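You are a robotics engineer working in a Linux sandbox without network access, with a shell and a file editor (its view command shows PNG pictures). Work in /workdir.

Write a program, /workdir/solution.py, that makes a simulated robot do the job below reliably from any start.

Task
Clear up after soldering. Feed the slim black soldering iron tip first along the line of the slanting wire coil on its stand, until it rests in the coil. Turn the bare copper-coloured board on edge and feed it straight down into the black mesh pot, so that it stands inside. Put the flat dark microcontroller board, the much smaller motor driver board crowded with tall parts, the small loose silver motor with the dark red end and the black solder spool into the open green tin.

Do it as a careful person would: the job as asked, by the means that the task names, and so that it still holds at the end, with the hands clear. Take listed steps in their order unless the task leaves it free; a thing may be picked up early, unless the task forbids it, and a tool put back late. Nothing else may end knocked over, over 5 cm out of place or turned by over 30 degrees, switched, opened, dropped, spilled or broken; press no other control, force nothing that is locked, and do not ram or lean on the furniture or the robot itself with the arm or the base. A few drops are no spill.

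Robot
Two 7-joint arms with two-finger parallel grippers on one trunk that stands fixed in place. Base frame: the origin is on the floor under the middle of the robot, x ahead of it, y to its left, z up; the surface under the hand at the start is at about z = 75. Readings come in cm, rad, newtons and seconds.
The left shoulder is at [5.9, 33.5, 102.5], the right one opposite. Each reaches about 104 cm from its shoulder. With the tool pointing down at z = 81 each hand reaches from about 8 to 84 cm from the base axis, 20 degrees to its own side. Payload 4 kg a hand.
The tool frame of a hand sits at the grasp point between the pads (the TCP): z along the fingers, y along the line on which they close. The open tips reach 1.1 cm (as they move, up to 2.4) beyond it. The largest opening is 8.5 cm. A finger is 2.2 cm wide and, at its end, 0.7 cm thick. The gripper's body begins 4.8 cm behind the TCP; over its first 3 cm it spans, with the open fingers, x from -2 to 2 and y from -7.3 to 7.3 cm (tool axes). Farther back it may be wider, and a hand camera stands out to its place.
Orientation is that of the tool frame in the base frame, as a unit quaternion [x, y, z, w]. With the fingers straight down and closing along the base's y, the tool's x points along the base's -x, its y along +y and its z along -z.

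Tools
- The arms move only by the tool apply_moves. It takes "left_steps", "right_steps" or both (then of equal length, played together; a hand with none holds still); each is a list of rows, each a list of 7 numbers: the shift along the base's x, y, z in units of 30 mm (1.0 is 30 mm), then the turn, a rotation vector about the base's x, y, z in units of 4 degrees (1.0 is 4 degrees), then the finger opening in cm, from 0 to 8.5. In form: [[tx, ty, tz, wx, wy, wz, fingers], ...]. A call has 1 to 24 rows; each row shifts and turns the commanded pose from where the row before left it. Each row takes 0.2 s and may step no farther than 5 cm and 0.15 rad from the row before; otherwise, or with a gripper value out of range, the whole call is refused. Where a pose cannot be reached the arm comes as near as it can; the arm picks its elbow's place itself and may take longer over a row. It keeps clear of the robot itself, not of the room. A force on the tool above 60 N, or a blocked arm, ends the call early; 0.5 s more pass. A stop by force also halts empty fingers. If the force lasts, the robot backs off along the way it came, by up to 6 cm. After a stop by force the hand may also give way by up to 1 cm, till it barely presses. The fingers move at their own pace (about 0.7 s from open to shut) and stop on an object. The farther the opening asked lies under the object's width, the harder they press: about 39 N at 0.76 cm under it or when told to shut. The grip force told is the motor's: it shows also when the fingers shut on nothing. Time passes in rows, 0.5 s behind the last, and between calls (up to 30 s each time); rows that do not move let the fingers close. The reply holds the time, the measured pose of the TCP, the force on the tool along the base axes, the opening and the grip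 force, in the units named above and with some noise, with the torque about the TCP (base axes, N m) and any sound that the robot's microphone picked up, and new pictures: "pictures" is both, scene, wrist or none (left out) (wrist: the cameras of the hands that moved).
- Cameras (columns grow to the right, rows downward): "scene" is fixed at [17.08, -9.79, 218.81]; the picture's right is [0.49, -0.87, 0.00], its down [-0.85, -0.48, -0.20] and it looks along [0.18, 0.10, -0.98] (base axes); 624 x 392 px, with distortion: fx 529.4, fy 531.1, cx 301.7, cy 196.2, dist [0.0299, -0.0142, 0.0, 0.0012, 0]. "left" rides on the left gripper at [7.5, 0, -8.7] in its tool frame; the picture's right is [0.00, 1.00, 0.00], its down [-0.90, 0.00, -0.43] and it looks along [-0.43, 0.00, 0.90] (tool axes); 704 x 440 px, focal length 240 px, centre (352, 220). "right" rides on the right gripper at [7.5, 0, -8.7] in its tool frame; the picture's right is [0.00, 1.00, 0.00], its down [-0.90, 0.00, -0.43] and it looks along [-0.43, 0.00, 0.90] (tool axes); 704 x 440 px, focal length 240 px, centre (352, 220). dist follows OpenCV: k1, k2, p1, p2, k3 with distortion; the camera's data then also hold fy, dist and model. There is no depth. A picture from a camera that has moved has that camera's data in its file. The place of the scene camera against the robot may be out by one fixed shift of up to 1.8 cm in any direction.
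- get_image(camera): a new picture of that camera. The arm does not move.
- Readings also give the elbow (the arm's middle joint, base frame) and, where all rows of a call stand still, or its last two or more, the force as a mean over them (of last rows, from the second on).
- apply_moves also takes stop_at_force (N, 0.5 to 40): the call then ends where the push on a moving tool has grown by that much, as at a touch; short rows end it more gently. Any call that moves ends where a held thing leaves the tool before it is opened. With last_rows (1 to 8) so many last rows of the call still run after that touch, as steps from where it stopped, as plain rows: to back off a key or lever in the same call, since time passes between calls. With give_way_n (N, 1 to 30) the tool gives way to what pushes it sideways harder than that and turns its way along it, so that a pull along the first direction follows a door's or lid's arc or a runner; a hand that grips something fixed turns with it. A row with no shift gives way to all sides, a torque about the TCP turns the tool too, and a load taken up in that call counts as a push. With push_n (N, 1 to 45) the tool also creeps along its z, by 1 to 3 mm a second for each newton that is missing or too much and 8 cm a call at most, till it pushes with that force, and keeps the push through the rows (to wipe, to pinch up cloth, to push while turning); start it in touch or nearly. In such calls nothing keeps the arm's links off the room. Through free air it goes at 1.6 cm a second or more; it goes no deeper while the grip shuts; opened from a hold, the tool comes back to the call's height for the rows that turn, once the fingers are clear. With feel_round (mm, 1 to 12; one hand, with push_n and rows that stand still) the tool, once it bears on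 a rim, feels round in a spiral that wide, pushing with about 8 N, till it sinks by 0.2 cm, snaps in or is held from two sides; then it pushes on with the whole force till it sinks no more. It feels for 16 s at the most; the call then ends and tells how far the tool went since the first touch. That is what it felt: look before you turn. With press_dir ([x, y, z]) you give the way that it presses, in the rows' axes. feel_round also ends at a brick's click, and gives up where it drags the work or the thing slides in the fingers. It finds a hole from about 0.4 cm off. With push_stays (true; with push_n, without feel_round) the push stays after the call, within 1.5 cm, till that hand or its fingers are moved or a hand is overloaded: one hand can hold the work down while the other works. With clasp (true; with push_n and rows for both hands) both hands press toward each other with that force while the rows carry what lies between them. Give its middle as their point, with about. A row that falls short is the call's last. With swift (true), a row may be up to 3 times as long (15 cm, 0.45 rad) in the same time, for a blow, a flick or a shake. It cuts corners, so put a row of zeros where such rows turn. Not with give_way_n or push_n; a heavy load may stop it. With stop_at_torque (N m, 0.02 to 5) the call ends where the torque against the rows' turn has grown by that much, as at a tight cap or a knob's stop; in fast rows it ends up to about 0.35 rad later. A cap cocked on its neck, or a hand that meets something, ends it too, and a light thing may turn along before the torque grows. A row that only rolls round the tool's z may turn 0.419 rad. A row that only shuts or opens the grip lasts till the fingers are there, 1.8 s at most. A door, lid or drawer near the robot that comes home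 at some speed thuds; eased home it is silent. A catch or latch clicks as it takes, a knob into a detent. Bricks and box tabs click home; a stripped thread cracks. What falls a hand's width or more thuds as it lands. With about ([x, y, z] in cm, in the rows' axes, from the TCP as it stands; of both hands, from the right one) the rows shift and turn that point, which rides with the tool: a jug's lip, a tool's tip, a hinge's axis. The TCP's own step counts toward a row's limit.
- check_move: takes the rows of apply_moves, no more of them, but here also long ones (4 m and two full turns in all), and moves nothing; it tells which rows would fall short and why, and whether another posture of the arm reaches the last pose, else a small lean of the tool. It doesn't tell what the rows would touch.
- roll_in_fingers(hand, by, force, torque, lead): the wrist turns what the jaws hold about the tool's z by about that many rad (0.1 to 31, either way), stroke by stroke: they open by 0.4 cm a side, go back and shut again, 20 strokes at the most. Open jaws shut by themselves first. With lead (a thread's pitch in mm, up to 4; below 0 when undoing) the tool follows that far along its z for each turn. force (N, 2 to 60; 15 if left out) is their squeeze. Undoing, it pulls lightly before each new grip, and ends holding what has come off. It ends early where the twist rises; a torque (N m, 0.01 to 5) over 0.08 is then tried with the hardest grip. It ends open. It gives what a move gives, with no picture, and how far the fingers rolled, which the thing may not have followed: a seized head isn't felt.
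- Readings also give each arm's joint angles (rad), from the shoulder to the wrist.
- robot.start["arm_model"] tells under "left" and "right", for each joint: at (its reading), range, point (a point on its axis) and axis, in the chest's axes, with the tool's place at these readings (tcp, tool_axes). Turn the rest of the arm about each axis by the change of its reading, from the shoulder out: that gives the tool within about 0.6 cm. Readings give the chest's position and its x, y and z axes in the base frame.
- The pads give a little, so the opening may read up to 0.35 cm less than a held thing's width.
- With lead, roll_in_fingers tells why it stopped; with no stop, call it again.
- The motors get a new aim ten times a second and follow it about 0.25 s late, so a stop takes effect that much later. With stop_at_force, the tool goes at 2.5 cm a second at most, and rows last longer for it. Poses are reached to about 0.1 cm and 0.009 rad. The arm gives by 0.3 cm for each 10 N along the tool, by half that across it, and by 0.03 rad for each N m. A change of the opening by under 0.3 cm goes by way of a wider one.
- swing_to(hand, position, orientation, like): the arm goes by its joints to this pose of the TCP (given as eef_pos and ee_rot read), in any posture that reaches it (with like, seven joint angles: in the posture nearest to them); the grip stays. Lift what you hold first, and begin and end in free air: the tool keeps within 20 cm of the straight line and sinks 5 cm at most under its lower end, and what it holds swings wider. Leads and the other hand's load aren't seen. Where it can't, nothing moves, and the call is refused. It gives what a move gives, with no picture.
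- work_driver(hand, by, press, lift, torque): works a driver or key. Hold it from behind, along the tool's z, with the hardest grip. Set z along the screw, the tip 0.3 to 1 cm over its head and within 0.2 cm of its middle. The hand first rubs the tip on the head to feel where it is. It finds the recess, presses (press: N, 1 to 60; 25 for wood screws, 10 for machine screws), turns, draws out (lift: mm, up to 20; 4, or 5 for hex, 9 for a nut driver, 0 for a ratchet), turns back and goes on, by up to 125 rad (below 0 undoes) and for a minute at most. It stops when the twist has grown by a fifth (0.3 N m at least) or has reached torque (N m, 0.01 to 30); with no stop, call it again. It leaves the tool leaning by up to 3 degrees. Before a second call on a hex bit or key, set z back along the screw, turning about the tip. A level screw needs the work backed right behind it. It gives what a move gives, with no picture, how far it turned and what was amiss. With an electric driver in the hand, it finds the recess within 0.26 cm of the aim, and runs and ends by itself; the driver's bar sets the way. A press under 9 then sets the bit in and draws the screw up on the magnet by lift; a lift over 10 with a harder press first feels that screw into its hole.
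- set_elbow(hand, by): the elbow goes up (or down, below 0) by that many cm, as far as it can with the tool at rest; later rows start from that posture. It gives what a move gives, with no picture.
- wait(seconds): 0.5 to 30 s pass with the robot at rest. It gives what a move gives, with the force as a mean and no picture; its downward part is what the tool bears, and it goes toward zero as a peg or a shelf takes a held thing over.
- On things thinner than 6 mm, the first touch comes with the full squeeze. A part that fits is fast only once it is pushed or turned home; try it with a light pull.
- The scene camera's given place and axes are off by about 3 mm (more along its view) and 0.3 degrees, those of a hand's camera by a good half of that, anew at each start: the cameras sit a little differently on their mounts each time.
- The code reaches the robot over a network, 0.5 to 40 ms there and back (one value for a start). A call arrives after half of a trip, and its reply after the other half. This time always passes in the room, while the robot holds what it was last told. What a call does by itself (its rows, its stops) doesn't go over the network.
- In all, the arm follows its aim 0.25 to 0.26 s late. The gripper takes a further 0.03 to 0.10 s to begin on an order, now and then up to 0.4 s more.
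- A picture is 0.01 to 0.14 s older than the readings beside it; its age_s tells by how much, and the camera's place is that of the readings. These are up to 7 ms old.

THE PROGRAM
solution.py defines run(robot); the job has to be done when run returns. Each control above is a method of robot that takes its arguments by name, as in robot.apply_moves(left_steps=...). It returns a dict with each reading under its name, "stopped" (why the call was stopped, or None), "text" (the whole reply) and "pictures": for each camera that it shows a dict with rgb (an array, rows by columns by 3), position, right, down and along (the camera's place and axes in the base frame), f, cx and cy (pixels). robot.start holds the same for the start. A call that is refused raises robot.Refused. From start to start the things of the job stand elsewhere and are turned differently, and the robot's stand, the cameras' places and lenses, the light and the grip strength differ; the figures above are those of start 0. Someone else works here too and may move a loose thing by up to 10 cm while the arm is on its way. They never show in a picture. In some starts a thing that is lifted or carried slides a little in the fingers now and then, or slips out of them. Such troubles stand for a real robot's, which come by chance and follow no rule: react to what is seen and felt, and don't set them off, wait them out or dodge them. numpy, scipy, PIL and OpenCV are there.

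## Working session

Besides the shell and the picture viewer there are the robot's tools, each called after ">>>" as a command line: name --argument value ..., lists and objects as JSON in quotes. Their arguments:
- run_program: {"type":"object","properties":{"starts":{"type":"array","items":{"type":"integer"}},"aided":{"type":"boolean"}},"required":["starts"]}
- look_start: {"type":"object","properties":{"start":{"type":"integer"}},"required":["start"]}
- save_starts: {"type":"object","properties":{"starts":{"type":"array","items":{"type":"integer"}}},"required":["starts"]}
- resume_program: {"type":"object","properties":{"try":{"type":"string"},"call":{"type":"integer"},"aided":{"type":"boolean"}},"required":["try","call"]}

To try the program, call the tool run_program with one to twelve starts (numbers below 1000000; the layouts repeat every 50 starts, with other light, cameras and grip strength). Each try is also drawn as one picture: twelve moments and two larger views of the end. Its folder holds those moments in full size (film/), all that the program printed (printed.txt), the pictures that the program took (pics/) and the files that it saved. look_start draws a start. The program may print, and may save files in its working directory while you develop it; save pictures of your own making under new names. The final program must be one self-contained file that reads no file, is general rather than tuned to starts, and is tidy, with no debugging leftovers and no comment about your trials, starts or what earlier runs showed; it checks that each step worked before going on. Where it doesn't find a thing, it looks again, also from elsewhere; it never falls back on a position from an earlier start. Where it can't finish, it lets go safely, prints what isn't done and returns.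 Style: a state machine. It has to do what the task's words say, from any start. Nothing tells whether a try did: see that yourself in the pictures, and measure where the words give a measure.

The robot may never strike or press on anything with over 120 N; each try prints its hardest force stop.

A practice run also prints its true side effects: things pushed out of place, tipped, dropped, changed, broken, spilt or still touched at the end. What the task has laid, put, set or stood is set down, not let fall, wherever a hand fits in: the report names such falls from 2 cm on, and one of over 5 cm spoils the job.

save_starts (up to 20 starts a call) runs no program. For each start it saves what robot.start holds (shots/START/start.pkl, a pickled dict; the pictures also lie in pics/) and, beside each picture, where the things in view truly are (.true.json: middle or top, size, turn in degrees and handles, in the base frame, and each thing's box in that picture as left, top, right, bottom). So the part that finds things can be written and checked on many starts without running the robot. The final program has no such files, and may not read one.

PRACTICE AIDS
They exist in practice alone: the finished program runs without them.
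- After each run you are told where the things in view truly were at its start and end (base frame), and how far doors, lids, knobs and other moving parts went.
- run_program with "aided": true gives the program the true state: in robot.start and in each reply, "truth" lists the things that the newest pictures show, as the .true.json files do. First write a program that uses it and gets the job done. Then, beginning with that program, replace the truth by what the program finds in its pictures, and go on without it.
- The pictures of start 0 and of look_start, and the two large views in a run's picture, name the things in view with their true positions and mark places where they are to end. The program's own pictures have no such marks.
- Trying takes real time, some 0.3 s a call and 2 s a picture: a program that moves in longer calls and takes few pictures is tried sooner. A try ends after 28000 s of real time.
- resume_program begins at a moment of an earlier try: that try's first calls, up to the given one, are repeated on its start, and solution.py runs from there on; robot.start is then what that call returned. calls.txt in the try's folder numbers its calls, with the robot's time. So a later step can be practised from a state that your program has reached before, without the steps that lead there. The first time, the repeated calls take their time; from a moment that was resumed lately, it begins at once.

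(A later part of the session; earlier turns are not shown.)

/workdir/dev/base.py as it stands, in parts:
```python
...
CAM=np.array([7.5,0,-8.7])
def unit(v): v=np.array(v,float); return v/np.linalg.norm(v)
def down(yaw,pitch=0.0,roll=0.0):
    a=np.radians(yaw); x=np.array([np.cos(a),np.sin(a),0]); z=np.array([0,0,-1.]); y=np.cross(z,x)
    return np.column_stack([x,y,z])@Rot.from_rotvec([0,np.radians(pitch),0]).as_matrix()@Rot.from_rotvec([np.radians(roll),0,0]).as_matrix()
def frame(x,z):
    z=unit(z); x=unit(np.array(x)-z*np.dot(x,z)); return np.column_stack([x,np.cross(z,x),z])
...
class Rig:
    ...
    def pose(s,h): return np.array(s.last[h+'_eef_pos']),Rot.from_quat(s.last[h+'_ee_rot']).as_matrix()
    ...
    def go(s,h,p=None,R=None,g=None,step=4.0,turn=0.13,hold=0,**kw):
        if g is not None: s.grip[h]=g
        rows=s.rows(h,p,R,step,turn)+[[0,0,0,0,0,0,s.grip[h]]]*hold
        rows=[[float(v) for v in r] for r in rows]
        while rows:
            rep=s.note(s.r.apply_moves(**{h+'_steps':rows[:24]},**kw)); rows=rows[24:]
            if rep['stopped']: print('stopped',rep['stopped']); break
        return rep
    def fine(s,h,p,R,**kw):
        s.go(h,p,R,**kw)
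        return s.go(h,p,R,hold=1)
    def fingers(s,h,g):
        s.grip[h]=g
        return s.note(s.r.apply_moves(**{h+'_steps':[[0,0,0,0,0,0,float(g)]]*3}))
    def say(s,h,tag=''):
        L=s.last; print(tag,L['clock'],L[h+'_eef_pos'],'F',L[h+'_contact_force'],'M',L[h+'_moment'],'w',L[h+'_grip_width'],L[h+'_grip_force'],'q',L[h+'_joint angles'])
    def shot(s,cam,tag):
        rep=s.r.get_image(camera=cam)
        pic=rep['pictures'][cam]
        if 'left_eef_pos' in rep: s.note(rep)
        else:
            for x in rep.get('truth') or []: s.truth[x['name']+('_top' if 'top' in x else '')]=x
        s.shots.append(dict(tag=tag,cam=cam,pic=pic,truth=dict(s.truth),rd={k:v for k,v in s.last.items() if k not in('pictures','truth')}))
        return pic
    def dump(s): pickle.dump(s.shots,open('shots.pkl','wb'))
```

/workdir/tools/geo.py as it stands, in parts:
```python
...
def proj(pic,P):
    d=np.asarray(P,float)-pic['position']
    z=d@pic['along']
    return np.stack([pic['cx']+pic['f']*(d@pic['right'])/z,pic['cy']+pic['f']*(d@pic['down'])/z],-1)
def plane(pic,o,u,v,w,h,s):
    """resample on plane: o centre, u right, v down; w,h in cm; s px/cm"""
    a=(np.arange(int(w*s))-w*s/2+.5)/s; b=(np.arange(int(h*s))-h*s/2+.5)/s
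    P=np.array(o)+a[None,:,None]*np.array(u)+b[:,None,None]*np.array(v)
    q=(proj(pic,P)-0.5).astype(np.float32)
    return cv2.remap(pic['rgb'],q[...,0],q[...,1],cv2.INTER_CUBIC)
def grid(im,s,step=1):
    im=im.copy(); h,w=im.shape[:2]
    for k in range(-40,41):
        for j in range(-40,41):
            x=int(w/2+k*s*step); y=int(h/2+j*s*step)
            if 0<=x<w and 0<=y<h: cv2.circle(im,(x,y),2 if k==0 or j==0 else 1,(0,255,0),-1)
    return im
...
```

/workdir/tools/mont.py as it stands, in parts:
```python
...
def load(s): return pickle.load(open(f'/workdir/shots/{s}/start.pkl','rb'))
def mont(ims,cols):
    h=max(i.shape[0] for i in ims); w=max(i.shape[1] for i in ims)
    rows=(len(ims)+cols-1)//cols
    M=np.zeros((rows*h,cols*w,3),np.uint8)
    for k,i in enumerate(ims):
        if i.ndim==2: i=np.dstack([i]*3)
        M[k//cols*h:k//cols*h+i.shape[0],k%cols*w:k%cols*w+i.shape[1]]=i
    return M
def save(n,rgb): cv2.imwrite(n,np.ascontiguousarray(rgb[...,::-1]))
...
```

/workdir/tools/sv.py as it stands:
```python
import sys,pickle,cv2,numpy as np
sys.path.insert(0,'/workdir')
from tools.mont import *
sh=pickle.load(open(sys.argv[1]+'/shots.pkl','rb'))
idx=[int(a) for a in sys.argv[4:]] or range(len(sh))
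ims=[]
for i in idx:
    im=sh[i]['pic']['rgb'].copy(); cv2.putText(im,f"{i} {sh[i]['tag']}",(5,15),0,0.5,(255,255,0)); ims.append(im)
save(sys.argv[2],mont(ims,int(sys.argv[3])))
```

View /workdir/v/a.png

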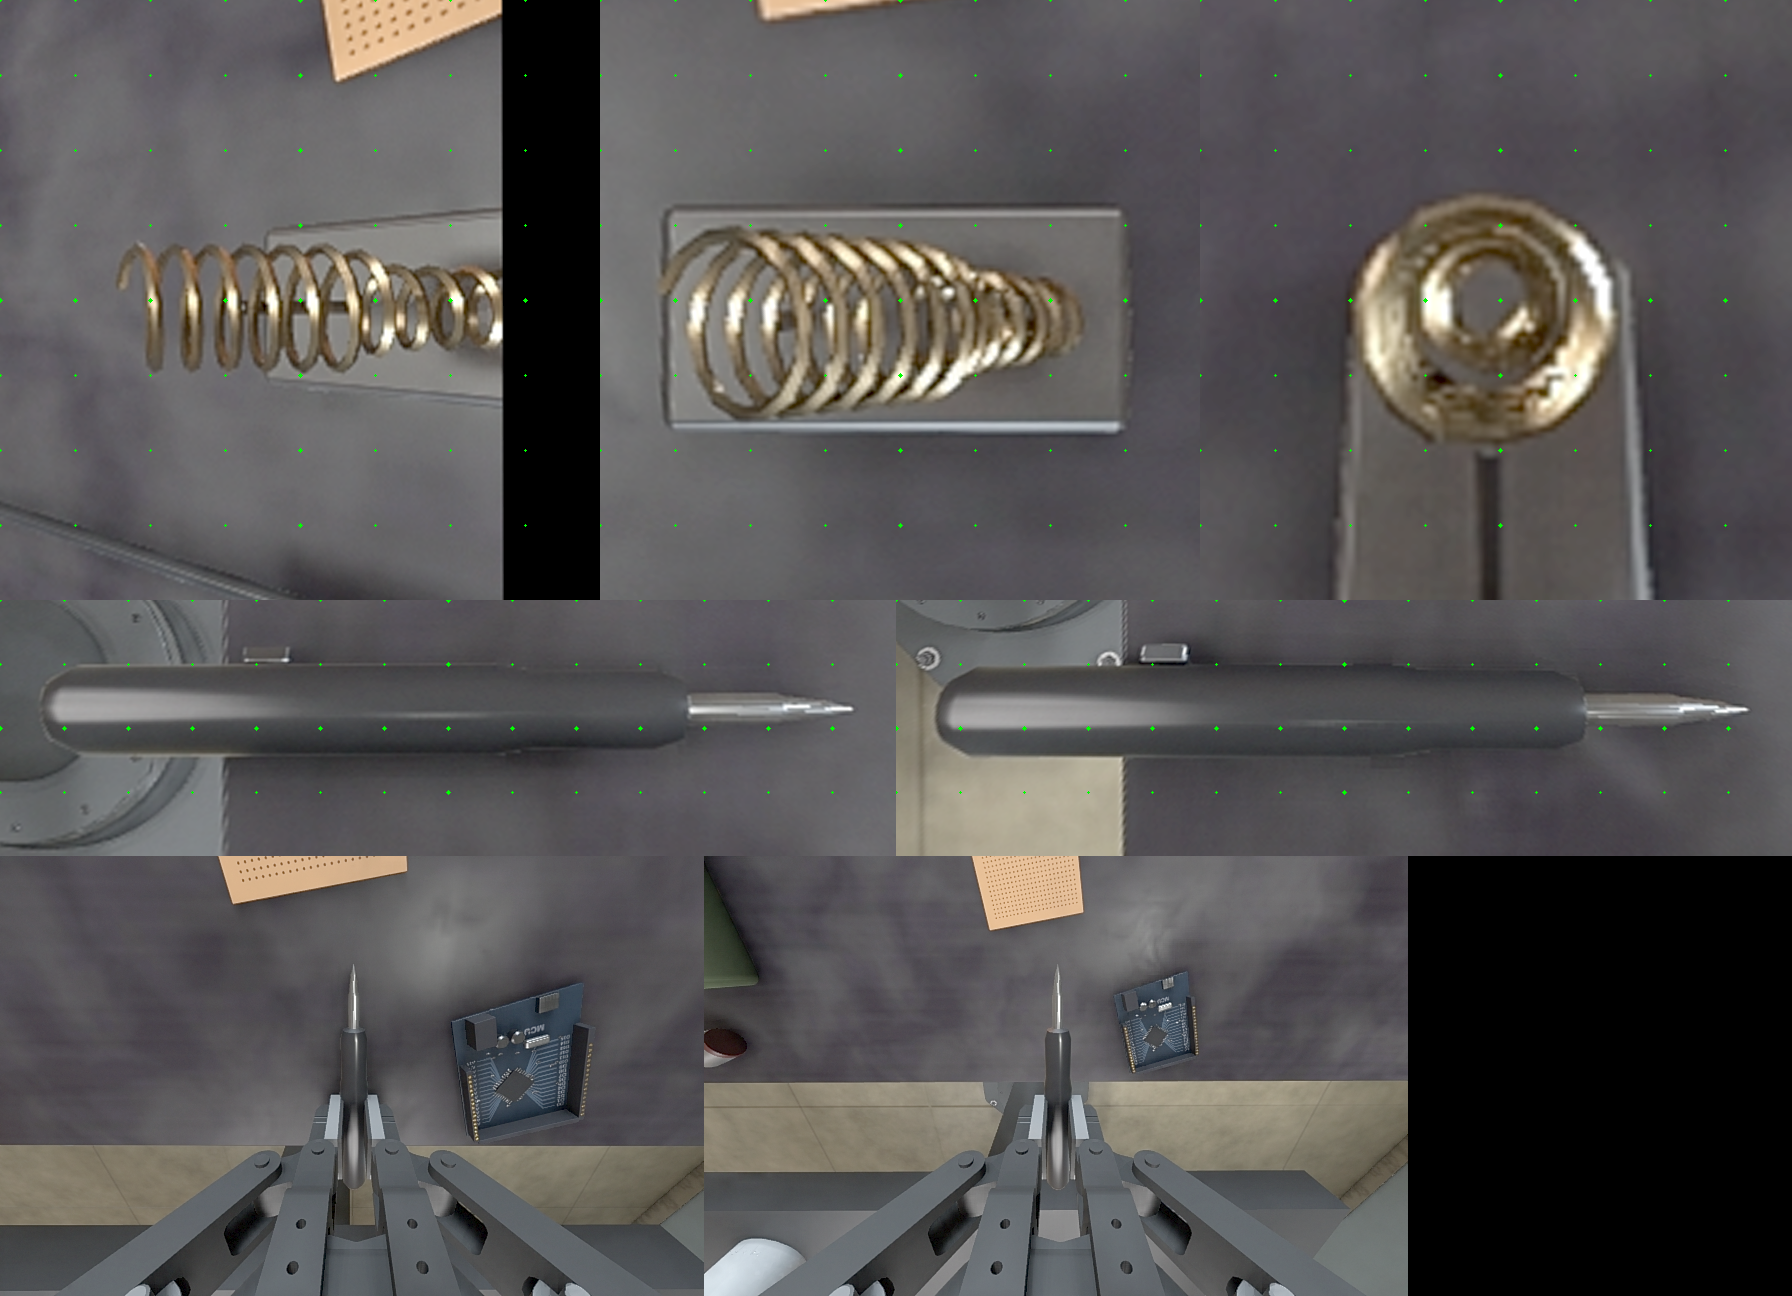

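```bash
cd /workdir; cat > tools/ba.py <<'E'
from tools.geo import *
from scipy.optimize import least_squares
from scipy.spatial.transform import Rotation as Rot
import itertools
def axes(p): 
    A=np.column_stack([p['right'],p['down'],p['along']]); u,_,v=np.linalg.svd(A); return u@v
def fixed(p,d):
    A=axes(p); q=dict(p); q['position']=p['position']+A@d[:3]; B=A@Rot.from_rotvec(d[3:6]).as_matrix()
    q['right'],q['down'],q['along']=B.T; return q
def rays(p,uv):
    d=((uv[:,0]-p['cx'])/p['f'])[:,None]*p['right']+((uv[:,1]-p['cy'])/p['f'])[:,None]*p['down']+p['along']; return d/np.linalg.norm(d,axis=1)[:,None]
def hit(p,uv,z):
    d=rays(p,uv); return p['position']+d*((z-p['position'][2])/d[:,2])[:,None]
def calib(pics,c,W=40,s=16,verbose=True):
    O=[]
    for p in pics:
        a=(np.arange(W*s)-W*s/2+.5)/s
        P=np.array([c[0],c[1],75.])+a[None,:,None]*np.array([0,1,0])+a[:,None,None]*np.array([1,0,0])
        q=proj(p,P); ok=(q[...,0]>3)&(q[...,0]<700)&(q[...,1]>3)&(q[...,1]<240)&((P-p['position'])@p['along']>0)&(np.linalg.norm(P-p['position'],axis=-1)<32)
        g=np.log(plane(p,[c[0],c[1],75],[0,1,0],[1,0,0],W,W,s).astype(np.float32).mean(2)+8)
        g=cv2.GaussianBlur(g,(0,0),1.5)-cv2.GaussianBlur(g,(0,0),8)
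        O.append((g,ok))
    M=[]
    for i,j in itertools.combinations(range(len(pics)),2):
        ok=O[i][1]&O[j][1]
        for y in range(40,W*s-40,24):
            for x in range(40,W*s-40,24):
                if not ok[y-36:y+36,x-36:x+36].all(): continue
                t=O[i][0][y-24:y+24,x-24:x+24]
                if t.std()>0.06: continue
                r=cv2.matchTemplate(O[j][0][y-36:y+36,x-36:x+36],t,cv2.TM_CCOEFF_NORMED); _,m,_,(a,b)=cv2.minMaxLoc(r)
                if m<0.7 or a in(0,24) or b in(0,24): continue
                da=(r[b,a-1]-r[b,a+1])/2/(r[b,a-1]+r[b,a+1]-2*m); db=(r[b-1,a]-r[b+1,a])/2/(r[b-1,a]+r[b+1,a]-2*m)
                P=np.array([c[0]+(y-W*s/2)/s,c[1]+(x-W*s/2)/s,75]); Q=P+[(b+db-12)/s,(a+da-12)/s,0]
                M.append((i,j,proj(pics[i],P),proj(pics[j],Q)))
    def res(d):
        F=[fixed(p,d) for p in pics]
        return np.concatenate([(hit(F[i],u[None],75)-hit(F[j],v[None],75))[0,:2] for i,j,u,v in M]+[d[:3]/0.15*0.03,d[3:]/0.003*0.03])
    r=least_squares(res,np.zeros(6),loss='soft_l1',f_scale=0.03)
    if verbose: print(len(M),'d',r.x[:3].round(3),np.degrees(r.x[3:]).round(2),'med',np.median(abs(res(np.zeros(6)))),np.median(abs(r.fun)))
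    return r.x
E
cat > tools/t1.py <<'E'
from tools.ba import *
sh=pickle.load(open('runs/005_start0/shots.pkl','rb')); L=[s['pic'] for s in sh]
dl=calib(L,[50,-8]); L=[fixed(p,dl) for p in L]
sh=pickle.load(open('runs/003_start0/shots.pkl','rb')); R=[s['pic'] for s in sh[4:]]
dr=calib(R,[54,-10]); R=[fixed(p,dr) for p in R]
pickle.dump((L,R),open('v/cal0.pkl','wb'))
d=np.array([0,-np.cos(np.radians(55)),np.sin(np.radians(55))]); n=np.cross([1,0,0],d); b=np.array([57,-6,76.2])
ims=[grid(gam(plane(L[0],b+3*d,-d,[1,0,0],8,4,75)),75,.5),grid(gam(plane(L[2],[57,-8,75.3],[0,1,0],[1,0,0],8,4,75)),75,.5),grid(gam(plane(L[3],b+5.5*d,[1,0,0],n,4,2,150)),150,.25),
grid(gam(plane(R[5],b+3*d,-d,n,8,4,75)),75,.5),grid(gam(plane(R[2],b+3*d,-d,n,8,4,75)),75,.5),grid(gam(plane(L[1],b+3*d,-d,n,8,4,75)),75,.5)]
a=grid(gam(plane(L[5],[38.8,-8.8,75.6],[1,0,0],[0,-1,0],14,4,64)),64)
b=grid(gam(plane(L[4],[38.8,-8.8,75.6],[1,0,0],[0,-1,0],14,4,64)),64)
save('v/a.png',np.vstack([mont(ims,3)[:,:1792],np.hstack([a,b])]))
E
PYTHONPATH=. python3 tools/t1.py
```

```text
Traceback (most recent call last):
  File "/workdir/tools/t1.py", line 1, in <module>
    from tools.ba import *
  File "/workdir/tools/ba.py", line 1, in <module>
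    from tools.geo import *
  File "/workdir/tools/geo.py", line 1, in <module>
    import numpy as np,cv2,pickle
ModuleNotFoundError: No module named 'cv2'
```

View /workdir/v/a.png

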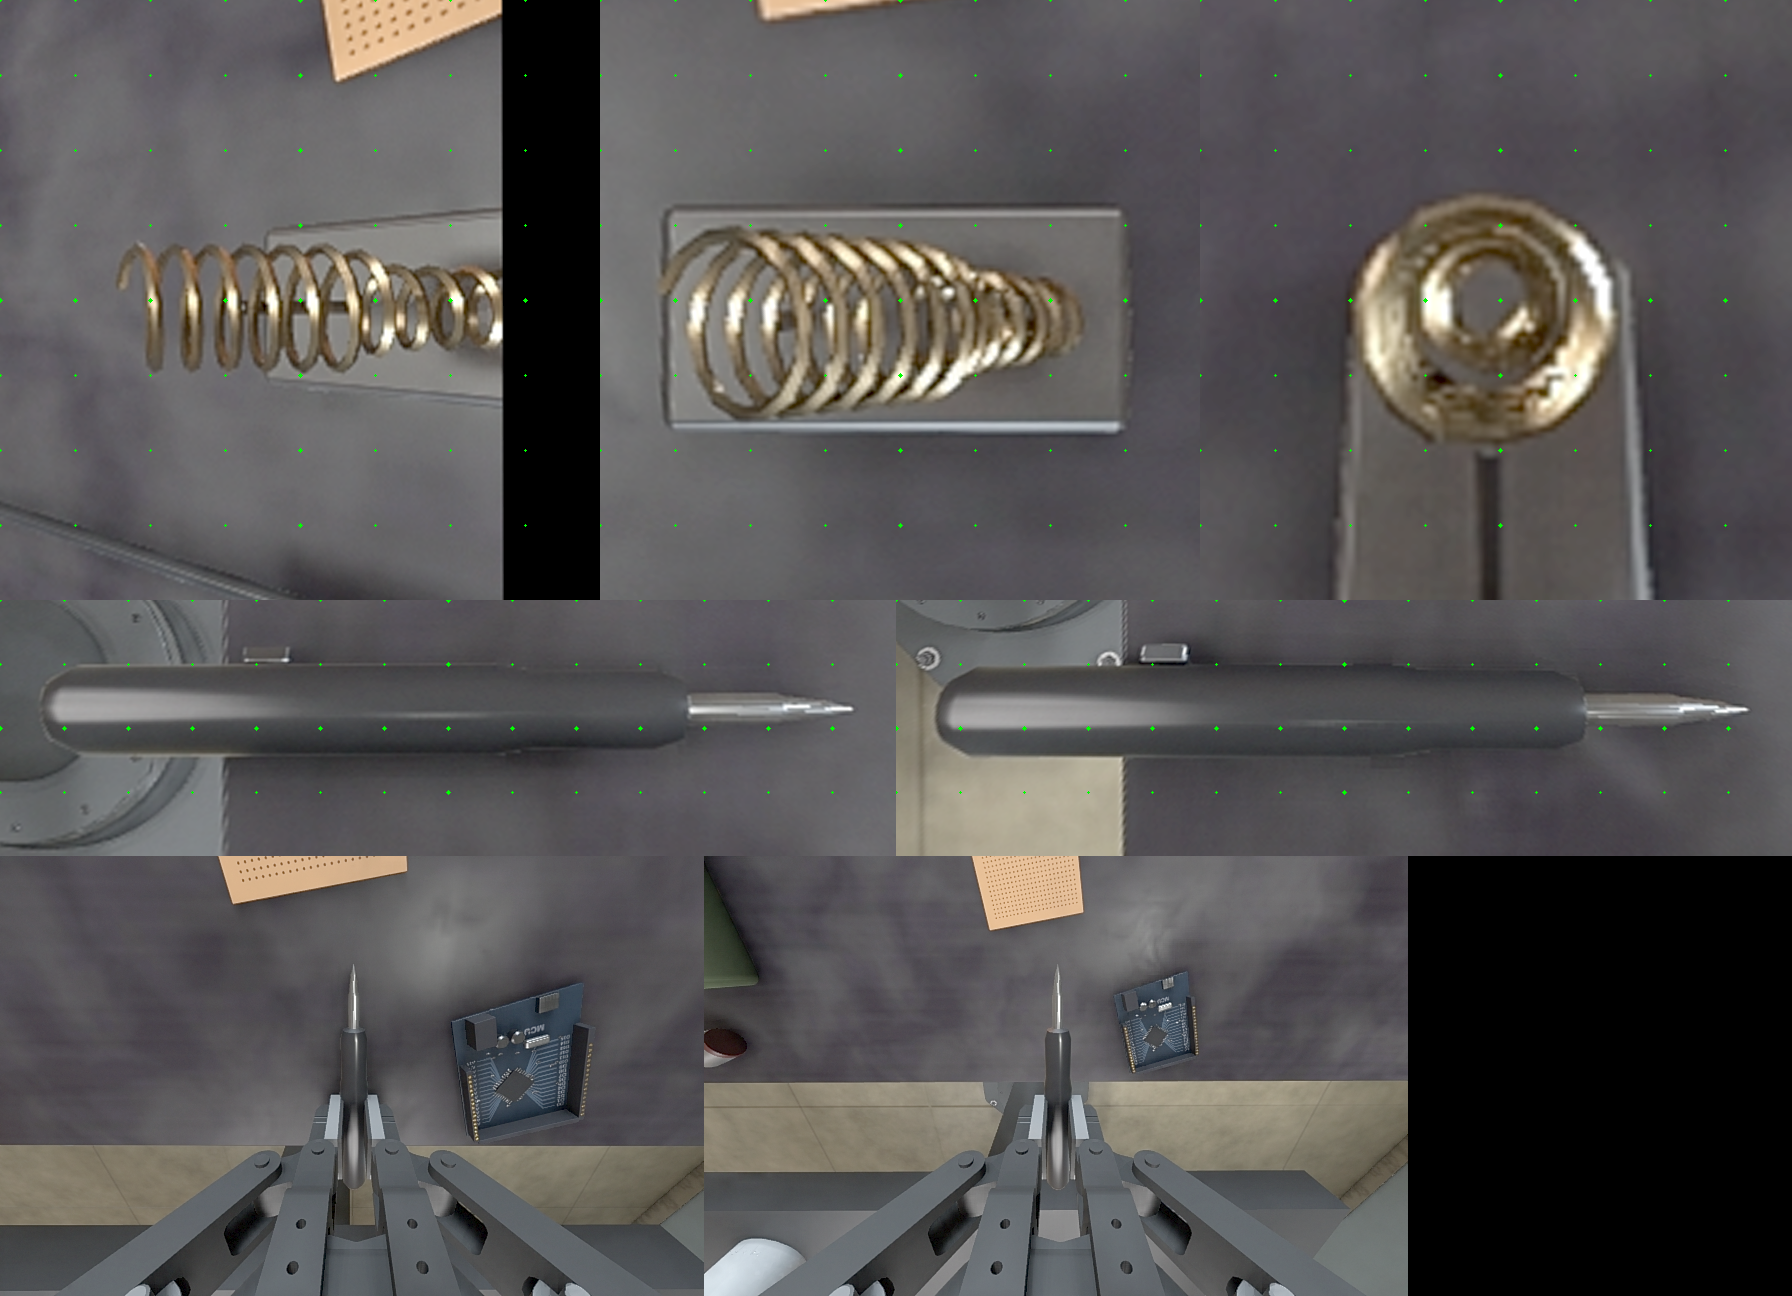

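```bash
cd /workdir; echo $PYTHONPATH; python3 -m tools.t1
```

```text
492 d [-0.138  0.136  0.18 ] [0.   0.11 0.11] med 0.11258451881204579 0.02066593842316866
527 d [-0.059 -0.073 -0.093] [ 0.15 -0.1   0.02] med 0.05996849320553643 0.015679179391478115
```

View /workdir/v/a.png

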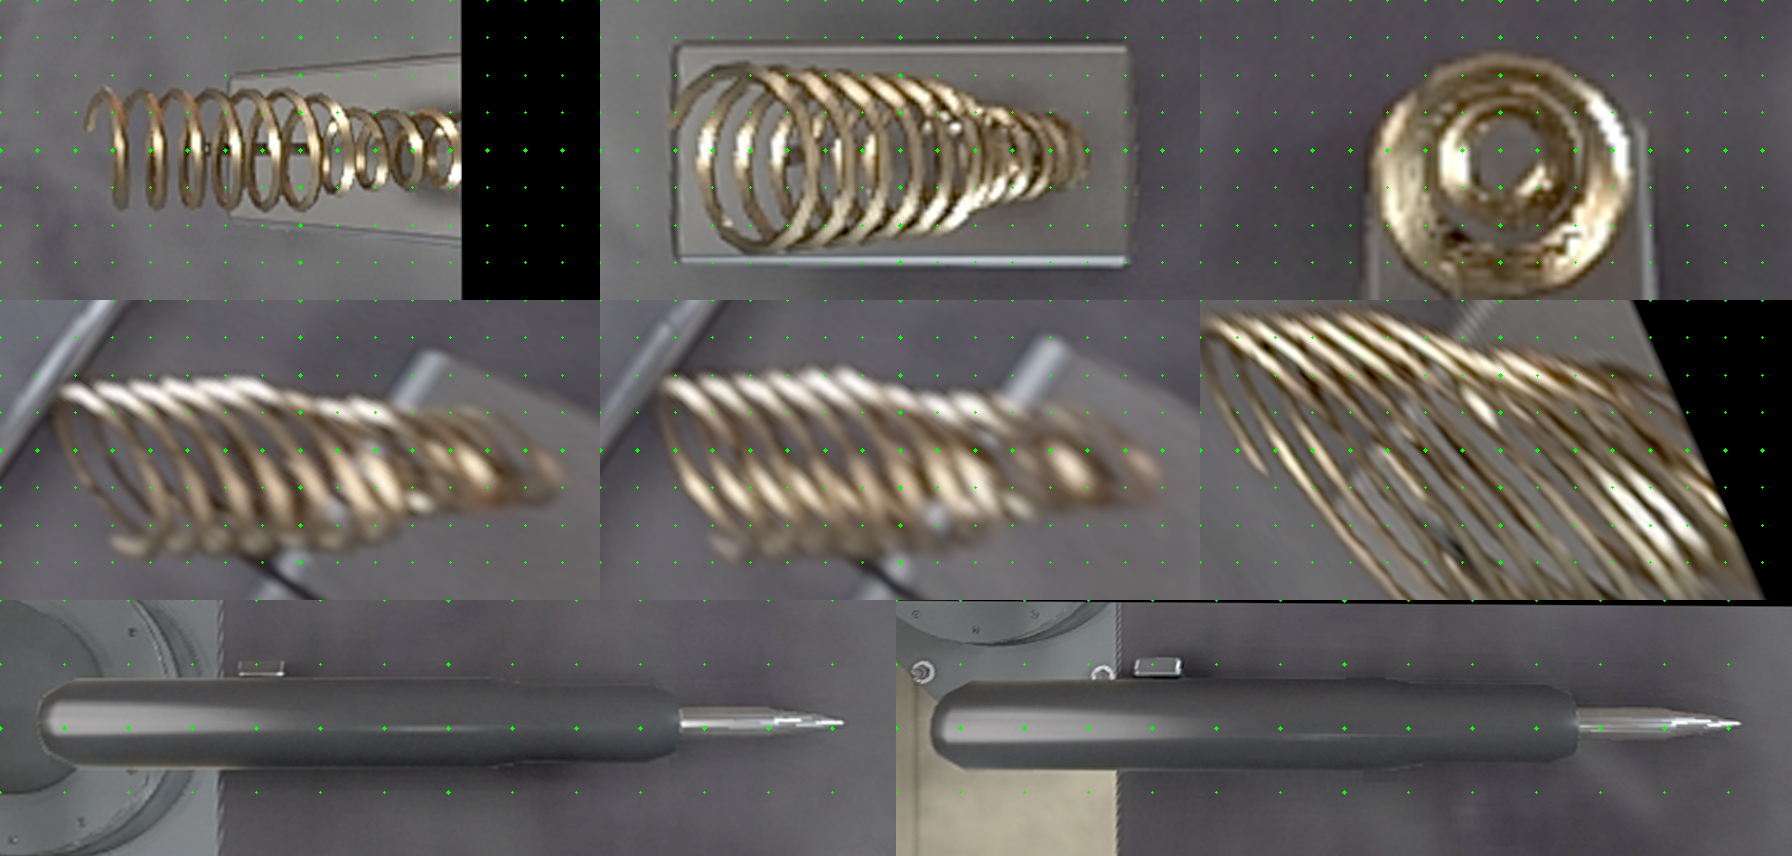

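```bash
cd /workdir; cat > tools/t2.py <<'E'
from tools.ba import *
from scipy.optimize import minimize
from scipy.ndimage import map_coordinates
L,R=pickle.load(open('v/cal0.pkl','rb'))
pics=[L[0],L[1],L[2],L[4],L[5],R[5],R[2],R[4],R[7]]
def brass(p):
    f=p['rgb'].astype(np.float32); b=np.clip(f[...,0]-f[...,2],0,40); return cv2.GaussianBlur(b,(0,0),0.7)-0.7*cv2.GaussianBlur(b,(0,0),3)
B=[brass(p) for p in pics]
def helix(x,hand,t=None):
    y0,z0,el,pitch,ph,r1,r2,s1,s2,x0=x
    d=np.array([0,np.cos(el),-np.sin(el)]); n=np.cross(d,[1,0,0])
    s=np.linspace(0,5.5,700) if t is None else t
    r=np.interp(s,[s1,s2],[r1,r2]); a=ph+hand*2*np.pi*s/pitch
    return np.array([57+x0,y0,z0])+s[:,None]*d+r[:,None]*(np.cos(a)[:,None]*np.array([1,0,0])+np.sin(a)[:,None]*n)
def sc(x,hand):
    P=helix(x,hand); return -np.mean([map_coordinates(b,(proj(p,P)-.5).T[::-1],order=1).mean() for p,b in zip(pics,B)])
best=[]
for hand in(1,-1):
  for ph in np.arange(0,6.3,0.8):
    x=np.array([-9.35,80.7,np.radians(55),0.5,ph,0.76,0.47,2.8,3.5,0]); S=np.array([.1,.1,.02,.01,.5,.05,.05,.2,.2,.05])
    r=minimize(lambda u:sc(x+u*S,hand),np.zeros(10),method='Nelder-Mead',options=dict(maxfev=1200,initial_simplex=np.vstack([np.zeros(10),np.eye(10)])))
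    best.append((r.fun,hand,x+r.x*S))
best.sort(key=lambda a:a[0])
for f,h,x in best[:6]: print(round(f,3),h,x.round(3),np.degrees(x[2]).round(2),'y at 76.2',(x[0]+(x[1]-76.2)/np.tan(x[2])).round(3))
f,h,x=best[0]; ims=[]
for p in pics[:6]:
    q=proj(p,helix(x,h,np.linspace(0,5.7,900))); c=q.mean(0).astype(int); k=4
    im=cv2.resize(cv2.getRectSubPix(p['rgb'],(150,100),(float(c[0]),float(c[1]))),None,fx=k,fy=k,interpolation=cv2.INTER_CUBIC)
    for u in ((q-.5-c+[74.5,49.5]+.5)*k)[::3]: cv2.circle(im,(int(u[0]),int(u[1])),0,(0,255,255),-1)
    ims.append(im)
save('v/a.png',mont(ims,3))
E
python3 -m tools.t2
cat > dev/ex4.py <<'E'
def run(robot):
    g=Rig(robot); T=g.truth
    el=55; d=np.array([0,np.cos(np.radians(el)),-np.sin(np.radians(el))]); R=down(90,-el); n=R[:,2]
    b=np.array([57,-6.15,76.2]); tip=np.array([7.25,0,1.95])
    def at(s,off=np.zeros(3)): return b-s*d-R@tip+off
    g.go('left',[45,-8.8,92],down(0),step=2)
    g.go('left',at(9),R,step=2,turn=0.1); g.fine('left',at(6.5),R); g.say('left'); g.shot('left','pre')
    Rr=down(180,-45); p=b-5*d-Rr@unit([-0.1,0,1])*17-Rr@CAM; print(p)
    g.go('right',[p[0],p[1]-10,100],Rr); g.go('right',p,Rr,hold=1); g.say('right'); g.shot('right','side')
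    for s in (5,4,3.4,3,2.5,2,1.5,1,0.6,0.3,0,-0.3):
        r=g.go('left',at(s),R,step=0.25,stop_at_force=4,hold=0); g.say('left',s)
        if r['stopped']: break
    g.shot('left','in'); g.shot('right','in')
    print(T['cordless soldering iron'],T['iron stand'])
    g.fingers('left',2.5); g.say('left'); g.shot('right','open')
    g.go('left',g.pose('left')[0]-n*5,R,step=1,hold=1); g.shot('left','out'); g.shot('right','out')
    print(T['cordless soldering iron'],T['iron stand'])
    g.dump()
E
cat dev/base.py dev/ex4.py > solution.py; tail -4 runs/005_start0/calls.txt
```

```text
-10.023 -1 [-9.048e+00  8.116e+01  1.052e+00  5.230e-01 -9.180e-01  1.910e-01
 -1.500e-02  2.778e+00  3.759e+00 -4.430e-01] 60.25 y at 76.2 -6.214
-8.68 1 [-9.3790e+00  8.0827e+01  9.5400e-01  4.9000e-01  2.3210e+00  7.3900e-01
  4.3500e-01  2.8090e+00  3.4730e+00  1.1000e-02] 54.65 y at 76.2 -6.097
-8.676 1 [-9.3600e+00  8.0811e+01  9.5700e-01  4.9000e-01  2.6640e+00  7.3900e-01
  4.4000e-01  2.8110e+00  3.4410e+00  1.2000e-02] 54.84 y at 76.2 -6.112
-8.674 1 [-9.3520e+00  8.0779e+01  9.5400e-01  4.9000e-01  3.0220e+00  7.4000e-01
  4.3800e-01  2.7990e+00  3.4240e+00  1.4000e-02] 54.66 y at 76.2 -6.105
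-8.649 1 [-9.327e+00  8.080e+01  9.640e-01  4.940e-01  3.235e+00  7.330e-01
  4.370e-01  2.839e+00  3.492e+00  1.600e-02] 55.23 y at 76.2 -6.134
-8.522 1 [-9.2450e+00  8.0655e+01  9.5900e-01  4.9000e-01 -1.2010e+00  7.4200e-01
  4.3500e-01  2.6150e+00  3.2370e+00  1.6000e-02] 54.94 y at 76.2 -6.119
41 58.3 s apply_moves
42 58.3 s get_image
43 60.0 s apply_moves
44 60.0 s get_image
```

View /workdir/v/a.png

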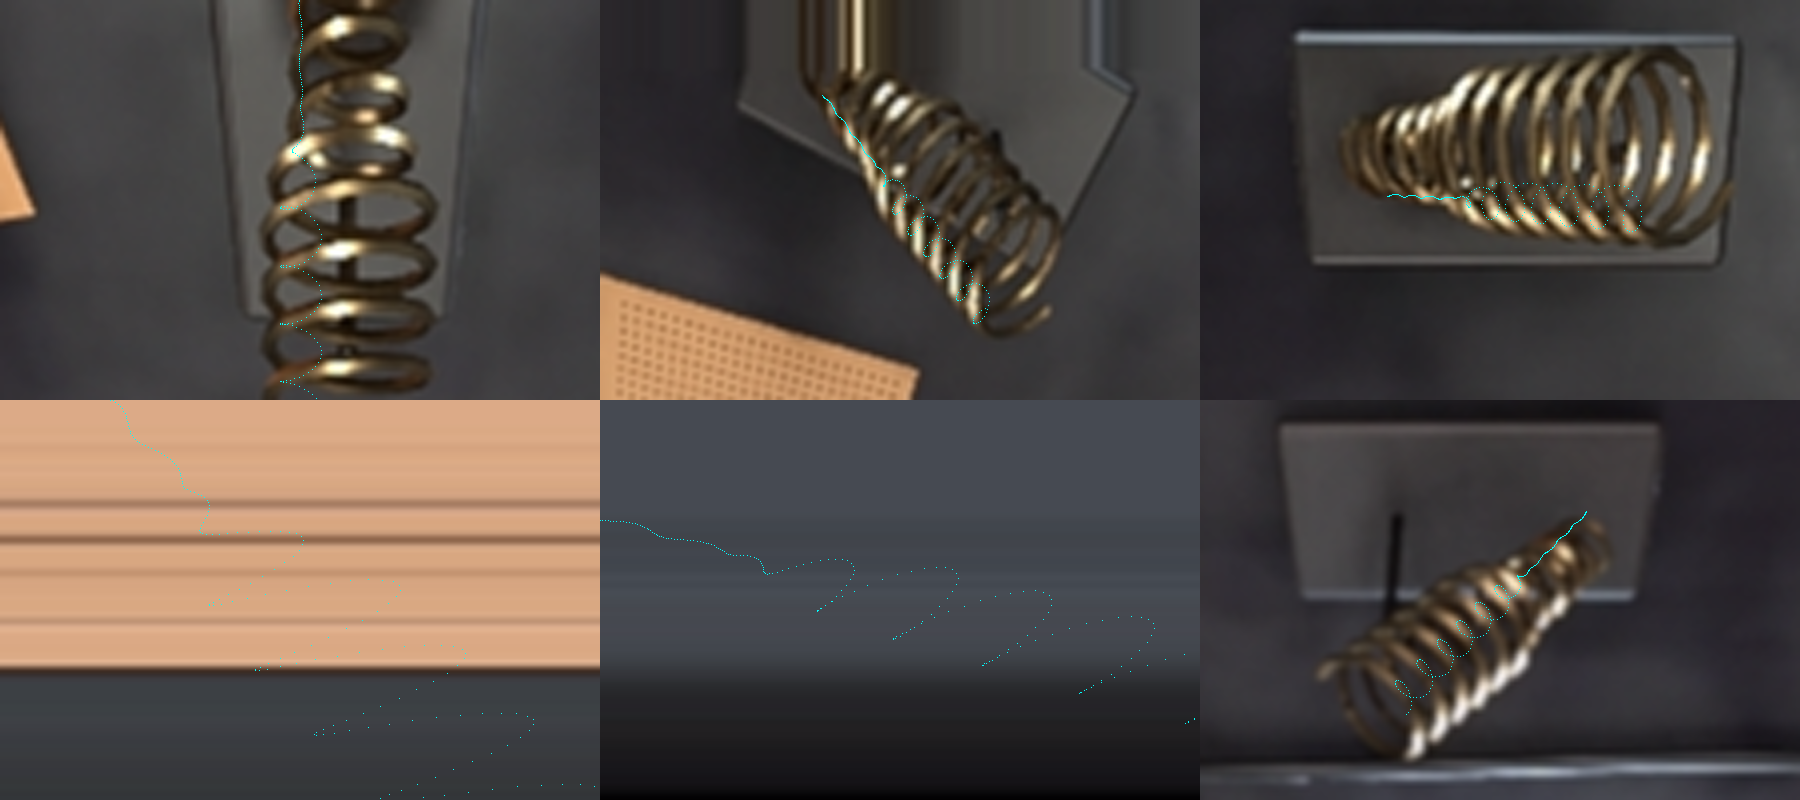

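>>> resume_program --try "runs/005_start0" --call 43 --aided true

```text
start 0: the program ran to its end; ended at 81 s after 17 calls; force stops 0; side effects: none; picture: runs/006_start0/film.png
truly, at the start (base frame, cm): cordless soldering iron middle [38.8, -8.8, 75.6], turned -90.0 degrees; iron stand coil top [57.0, -6.0, 76.2], turned -90.0 degrees; copper perfboard middle [50.0, -6.9, 75.1], turned -171.0 degrees; pen pot top [56.5, -43.3, 75.4], turned 31.0 degrees; microcontroller board middle [40.2, -16.8, 75.7], turned 108.0 degrees; battery tin top [50.0, 22.0, 75.4], turned -90.0 degrees; motor driver board middle [65.6, 15.9, 76.4], turned 176.0 degrees; small brushed motor middle [38.8, 19.0, 76.2], turned 21.0 degrees; solder spool middle [37.3, 36.8, 76.7], turned 97.0 degrees; battery tin middle [50.0, 22.0, 77.5], turned -90.0 degrees; iron stand middle [57.0, -8.0, 78.2], turned -90.0 degrees; clockwise propeller middle [84.1, 33.4, 98.0], turned -90.0 degrees; front right motor middle [84.1, 33.4, 94.8], turned to -0.0 degrees (shut 0.0, open 360.0); round data plug middle [74.2, 8.2, 77.1], turned -14.0 degrees; pitch stick middle [82.8, 12.5, 82.2], turned to 0.0 degrees (shut 0.0, open 24.0); broken propeller middle [76.3, 31.0, 75.3], turned 121.0 degrees
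truly, at the end (base frame, cm): cordless soldering iron middle [58.2, -13.3, 82.3], turned -4.0 degrees; iron stand coil top [57.7, -5.8, 76.2], turned -85.0 degrees; copper perfboard middle [50.0, -6.9, 75.1], turned -171.0 degrees; pen pot top [56.5, -43.3, 75.4], turned 31.0 degrees; microcontroller board middle [40.2, -16.8, 75.7], turned 108.0 degrees; battery tin top [50.0, 22.0, 75.4], turned -90.0 degrees; motor driver board middle [65.6, 15.9, 76.4], turned 176.0 degrees; small brushed motor middle [38.8, 19.0, 76.2], turned 21.0 degrees; solder spool middle [37.3, 36.8, 76.7], turned 97.0 degrees; iron power switch middle [57.5, -15.9, 83.8], slid to 0.0 (shut 0.0, open 0.6); iron stand middle [57.9, -7.8, 78.2], turned -85.0 degrees; data cable middle [67.6, -16.2, 75.3]; usb plug middle [72.3, -11.2, 75.4], turned 17.0 degrees; round data plug middle [74.2, 8.2, 77.1], turned -14.0 degrees; transmitter power switch middle [74.6, 13.9, 81.0], slid to 0.0 (shut 0.0, open 0.8); battery tin middle [50.0, 22.0, 77.5], turned -90.0 degrees
truly, parts that move: front right motor turns from 0 (shut) to 360 (open) degrees: -0 at the start, -0 to -0 on the way, -0 at the end; pitch stick turns from 0 (shut) to 24 (open) degrees: 0 at the start, 0 to 0 on the way, 0 at the end; roll gimbal turns from 0 (shut) to 24 (open) degrees: -0 at the start, -0 to -0 on the way, -0 at the end; iron power switch slides from 0 (shut) to 6 (open) mm: 0 at the start, 0 to 0 on the way, 0 at the end; transmitter power switch slides from 0 (shut) to 8 (open) mm: 0 at the start, 0 to 0 on the way, 0 at the end
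 69.5 [57.0, -12.46, 88.51] F [-0.1, 0.1, -0.6] M [0.0, 0.02, -0.02] w 1.18 39.1 q [0.047, 0.997, -0.607, 1.463, -0.806, 0.564, -1.236]
[55.29785577 -9.01788218 90.21227452]
 75.4 [55.32, -9.47, 91.39] F [-6.9, -14.0, 22.0] M [0.82, 0.01, 0.37] w 8.11 0.1 q [0.637, 0.482, -0.086, 2.121, 1.827, 0.524, 0.745]
stopped stopped in row 4 (left hand): the force on the tool changed by as much as was asked (hand on the other arm); the commanded pose now lies on the row's line, as far along as the tool got
5 76.8 [58.03, -10.68, 86.93] F [2.2, 5.9, -4.6] M [-0.45, 0.05, -0.27] w 1.18 38.5 q [-0.007, 1.052, -0.627, 1.452, -0.808, 0.583, -1.168]
{'name': 'cordless soldering iron', 'centre': [58.0, -11.7, 85.0], 'size': [1.2, 1.2, 12.4], 'yaw': 17.0, 'tilt': 33, 'foot_top_z': [79.3, 90.6]} {'name': 'iron stand', 'centre': [57.5, -8.0, 78.3], 'size': [6.2, 3.0, 6.4], 'yaw': -87.0, 'tilt': 5, 'foot_top_z': [75.0, 81.6]}
 79.0 [58.35, -10.25, 86.65] F [3.3, 2.6, -1.4] M [-0.16, 0.03, -0.11] w 2.52 0.1 q [-0.021, 1.068, -0.634, 1.445, -0.808, 0.595, -1.15]
{'name': 'cordless soldering iron', 'centre': [58.2, -13.3, 82.3], 'size': [1.2, 1.2, 12.4], 'yaw': -4.0, 'tilt': 64, 'foot_top_z': [78.9, 85.7]} {'name': 'iron stand', 'centre': [57.9, -7.8, 78.2], 'size': [6.2, 3.0, 6.4], 'yaw': -85.0, 'tilt': 0, 'foot_top_z': [75.0, 81.4]}
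```

```bash
cd /workdir; cat > dev/ex4.py <<'E'
def run(robot):
    g=Rig(robot); T=g.truth
    el=55; d=np.array([0,np.cos(np.radians(el)),-np.sin(np.radians(el))]); R=down(90,-el); n=R[:,2]
    b=np.array([57,-6.11,76.2]); tip=np.array([7.2,0,1.95])
    def at(s,off=np.zeros(3)): return b-s*d-R@tip+off
    g.go('left',[45,-8.8,92],down(0),step=2)
    g.go('left',at(9),R,step=2,turn=0.1); g.fine('left',at(6.5),R); g.say('left'); g.shot('left','pre')
    Rr=frame([0,-1,0.3],[1,0.35,-0.75]); p=b-5*d-Rr@unit([-0.2,0,1])*22-Rr@CAM; print(p)
    g.go('right',[p[0],p[1]-10,100],Rr); g.go('right',p,Rr,hold=1); g.say('right'); g.shot('right','side')
    for s in (5,4,3.4,3,2.5,2,1.5,1,0.6,0.3,0,-0.3):
        r=g.go('left',at(s),R,step=0.25,stop_at_force=3,hold=0); g.say('left',s); print('   ',g.pose('left')[0]-at(s))
        if r['stopped']: break
    g.shot('left','in'); g.shot('right','in')
    print(T['cordless soldering iron'],T['iron stand'])
    g.fingers('left',2.5); g.say('left'); g.shot('right','open')
    g.go('left',g.pose('left')[0]-n*5,R,step=1,hold=1); g.shot('left','out'); g.shot('right','out')
    print(T['cordless soldering iron'],T['iron stand'])
    g.dump()
E
cat dev/base.py dev/ex4.py > solution.py
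```

```text
(no output)
```

>>> resume_program --try "runs/005_start0" --call 43 --aided true

```text
start 0: the program ran to its end; ended at 96 s after 29 calls; force stops 0; side effects: none; picture: runs/007_start0/film.png
truly, at the start (base frame, cm): cordless soldering iron middle [38.8, -8.8, 75.6], turned -90.0 degrees; iron stand coil top [57.0, -6.0, 76.2], turned -90.0 degrees; copper perfboard middle [50.0, -6.9, 75.1], turned -171.0 degrees; pen pot top [56.5, -43.3, 75.4], turned 31.0 degrees; microcontroller board middle [40.2, -16.8, 75.7], turned 108.0 degrees; battery tin top [50.0, 22.0, 75.4], turned -90.0 degrees; motor driver board middle [65.6, 15.9, 76.4], turned 176.0 degrees; small brushed motor middle [38.8, 19.0, 76.2], turned 21.0 degrees; solder spool middle [37.3, 36.8, 76.7], turned 97.0 degrees; battery tin middle [50.0, 22.0, 77.5], turned -90.0 degrees; iron stand middle [57.0, -8.0, 78.2], turned -90.0 degrees; clockwise propeller middle [84.1, 33.4, 98.0], turned -90.0 degrees; front right motor middle [84.1, 33.4, 94.8], turned to -0.0 degrees (shut 0.0, open 360.0); round data plug middle [74.2, 8.2, 77.1], turned -14.0 degrees; pitch stick middle [82.8, 12.5, 82.2], turned to 0.0 degrees (shut 0.0, open 24.0); broken propeller middle [76.3, 31.0, 75.3], turned 121.0 degrees
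truly, at the end (base frame, cm): cordless soldering iron middle [56.9, -9.7, 81.1], turned 19.0 degrees; iron stand coil top [56.9, -6.0, 76.2], turned -90.0 degrees; copper perfboard middle [50.0, -6.9, 75.1], turned -171.0 degrees; pen pot top [56.5, -43.3, 75.4], turned 31.0 degrees; microcontroller board middle [40.2, -16.8, 75.7], turned 108.0 degrees; battery tin top [50.0, 22.0, 75.4], turned -90.0 degrees; motor driver board middle [65.6, 15.9, 76.4], turned 176.0 degrees; small brushed motor middle [38.8, 19.0, 76.2], turned 21.0 degrees; solder spool middle [37.3, 36.8, 76.7], turned 97.0 degrees; iron power switch middle [56.1, -11.8, 83.2], slid to 0.0 (shut 0.0, open 0.6); iron stand middle [56.9, -8.0, 78.2], turned -90.0 degrees; data cable middle [67.6, -16.2, 75.3]; usb plug middle [72.3, -11.2, 75.4], turned 17.0 degrees; round data plug middle [74.2, 8.2, 77.1], turned -14.0 degrees; battery tin middle [50.0, 22.0, 77.5], turned -90.0 degrees; roll gimbal middle [82.8, 12.5, 79.8], turned to -0.0 degrees (shut 0.0, open 24.0)
truly, parts that move: front right motor turns from 0 (shut) to 360 (open) degrees: -0 at the start, -0 to -0 on the way, -0 at the end; pitch stick turns from 0 (shut) to 24 (open) degrees: 0 at the start, 0 to 0 on the way, 0 at the end; roll gimbal turns from 0 (shut) to 24 (open) degrees: -0 at the start, -0 to -0 on the way, -0 at the end; iron power switch slides from 0 (shut) to 6 (open) mm: 0 at the start, 0 to 0 on the way, 0 at the end
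0.03743626  0.04851428]
3 84.9 [57.03, -10.29, 85.61] F [-0.2, 0.0, -0.8] M [-0.07, -0.02, 0.02] w 1.12 39.2 q [-0.007, 1.047, -0.628, 1.499, -0.817, 0.536, -1.15]
    [ 0.03        0.07313316 -0.0638249 ]
2.5 85.8 [56.96, -10.08, 85.34] F [-0.2, 0.5, 0.2] M [-0.01, -0.02, 0.0] w 1.12 39.0 q [-0.007, 1.052, -0.623, 1.494, -0.806, 0.55, -1.148]
    [-0.04       -0.00365505  0.07575112]
2 86.9 [56.97, -9.77, 84.87] F [0.0, -0.2, -0.3] M [0.05, -0.04, -0.01] w 1.12 39.4 q [-0.017, 1.061, -0.628, 1.501, -0.813, 0.539, -1.134]
    [-0.03        0.01955673  0.01532714]
1.5 88.1 [57.02, -9.5, 84.4] F [-0.6, 0.6, -0.1] M [0.04, -0.02, 0.01] w 1.12 38.5 q [-0.024, 1.07, -0.63, 1.504, -0.813, 0.534, -1.122]
    [ 0.02        0.00276851 -0.04509684]
1 89.1 [56.97, -9.2, 84.04] F [0.5, 0.2, 0.2] M [0.0, 0.0, -0.01] w 1.12 38.9 q [-0.028, 1.077, -0.628, 1.501, -0.808, 0.545, -1.114]
    [-0.03        0.01598029  0.00447919]
0.6 90.0 [57.05, -8.99, 83.74] F [-1.0, 0.2, 0.5] M [0.07, 0.01, 0.0] w 1.12 38.8 q [-0.038, 1.084, -0.637, 1.511, -0.817, 0.525, -1.1]
    [ 0.05       -0.00345028  0.03214   ]
0.3 90.9 [57.0, -8.85, 83.5] F [0.6, 0.6, 0.9] M [0.14, -0.05, 0.02] w 1.12 38.4 q [-0.042, 1.087, -0.639, 1.517, -0.817, 0.522, -1.089]
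    [ 0.         -0.03552321  0.03788562]
0 91.8 [56.98, -8.64, 83.29] F [1.3, -0.9, 2.7] M [0.07, -0.04, -0.02] w 1.12 38.6 q [-0.049, 1.093, -0.644, 1.52, -0.817, 0.52, -1.08]
    [-0.02        0.00240386  0.07363123]
stopped stopped in row 2 (left hand): the force on the tool changed by as much as was asked; the commanded pose now lies on the row's line, as far along as the tool got
-0.3 92.9 [56.97, -8.59, 83.28] F [0.5, 0.2, 1.5] M [0.12, -0.06, -0.03] w 1.12 39.1 q [-0.038, 1.089, -0.623, 1.503, -0.806, 0.55, -1.103]
    [-0.03       -0.11966908  0.30937684]
{'name': 'cordless soldering iron', 'centre': [56.9, -9.6, 81.2], 'size': [1.2, 1.2, 12.4], 'yaw': 18.0, 'tilt': 35, 'foot_top_z': [75.7, 86.7]} {'name': 'iron stand', 'centre': [56.9, -8.0, 78.2], 'size': [6.2, 3.0, 6.4], 'yaw': -91.0, 'tilt': 0, 'foot_top_z': [75.0, 81.4]}
 94.3 [56.96, -8.67, 83.24] F [0.8, 0.1, -0.1] M [-0.01, -0.02, -0.01] w 2.53 0.0 q [-0.035, 1.091, -0.623, 1.501, -0.806, 0.55, -1.105]
{'name': 'cordless soldering iron', 'centre': [56.9, -9.7, 81.1], 'size': [1.2, 1.2, 12.4], 'yaw': 19.0, 'tilt': 38, 'foot_top_z': [75.7, 86.5]} {'name': 'iron stand', 'centre': [56.9, -8.0, 78.2], 'size': [6.2, 3.0, 6.4], 'yaw': -90.0, 'tilt': 0, 'foot_top_z': [75.0, 81.4]}
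```

```bash
cd /workdir; head -8 runs/007_start0/printed.txt; python3 tools/sv.py runs/007_start0 v/a.png 3 0 1 2 3 5 6
```

```text
 69.6 [57.13, -12.41, 88.41] F [0.5, -0.4, 0.1] M [0.02, 0.01, -0.01] w 1.12 38.5 q [0.054, 0.997, -0.593, 1.449, -0.798, 0.579, -1.248]
[45.9333858  -9.48178625 87.5848976 ]
 79.6 [46.34, -19.36, 100.16] F [-0.2, -0.5, -0.4] M [0.03, 0.02, 0.0] w 8.52 0.0 q [-1.52, -0.218, -1.55, 2.529, -2.299, 0.518, 0.852]
5 81.3 [57.06, -11.56, 87.42] F [-0.4, -0.1, -0.1] M [0.02, -0.02, -0.01] w 1.12 39.1 q [0.024, 1.018, -0.614, 1.471, -0.806, 0.562, -1.203]
    [ 0.06       -0.04971396  0.10787101]
4 82.9 [56.96, -10.96, 86.38] F [0.2, 0.1, -1.0] M [0.0, -0.03, -0.01] w 1.12 38.8 q [0.009, 1.037, -0.621, 1.485, -0.81, 0.55, -1.173]
    [-0.04       -0.0232904  -0.11297695]
3.4 84.0 [57.03, -10.63, 86.05] F [0.3, 0.4, -0.2] M [-0.01, -0.01, -0.03] w 1.12 38.8 q [0.009, 1.037, -0.613, 1.484, -0.805, 0.557, -1.178]
```

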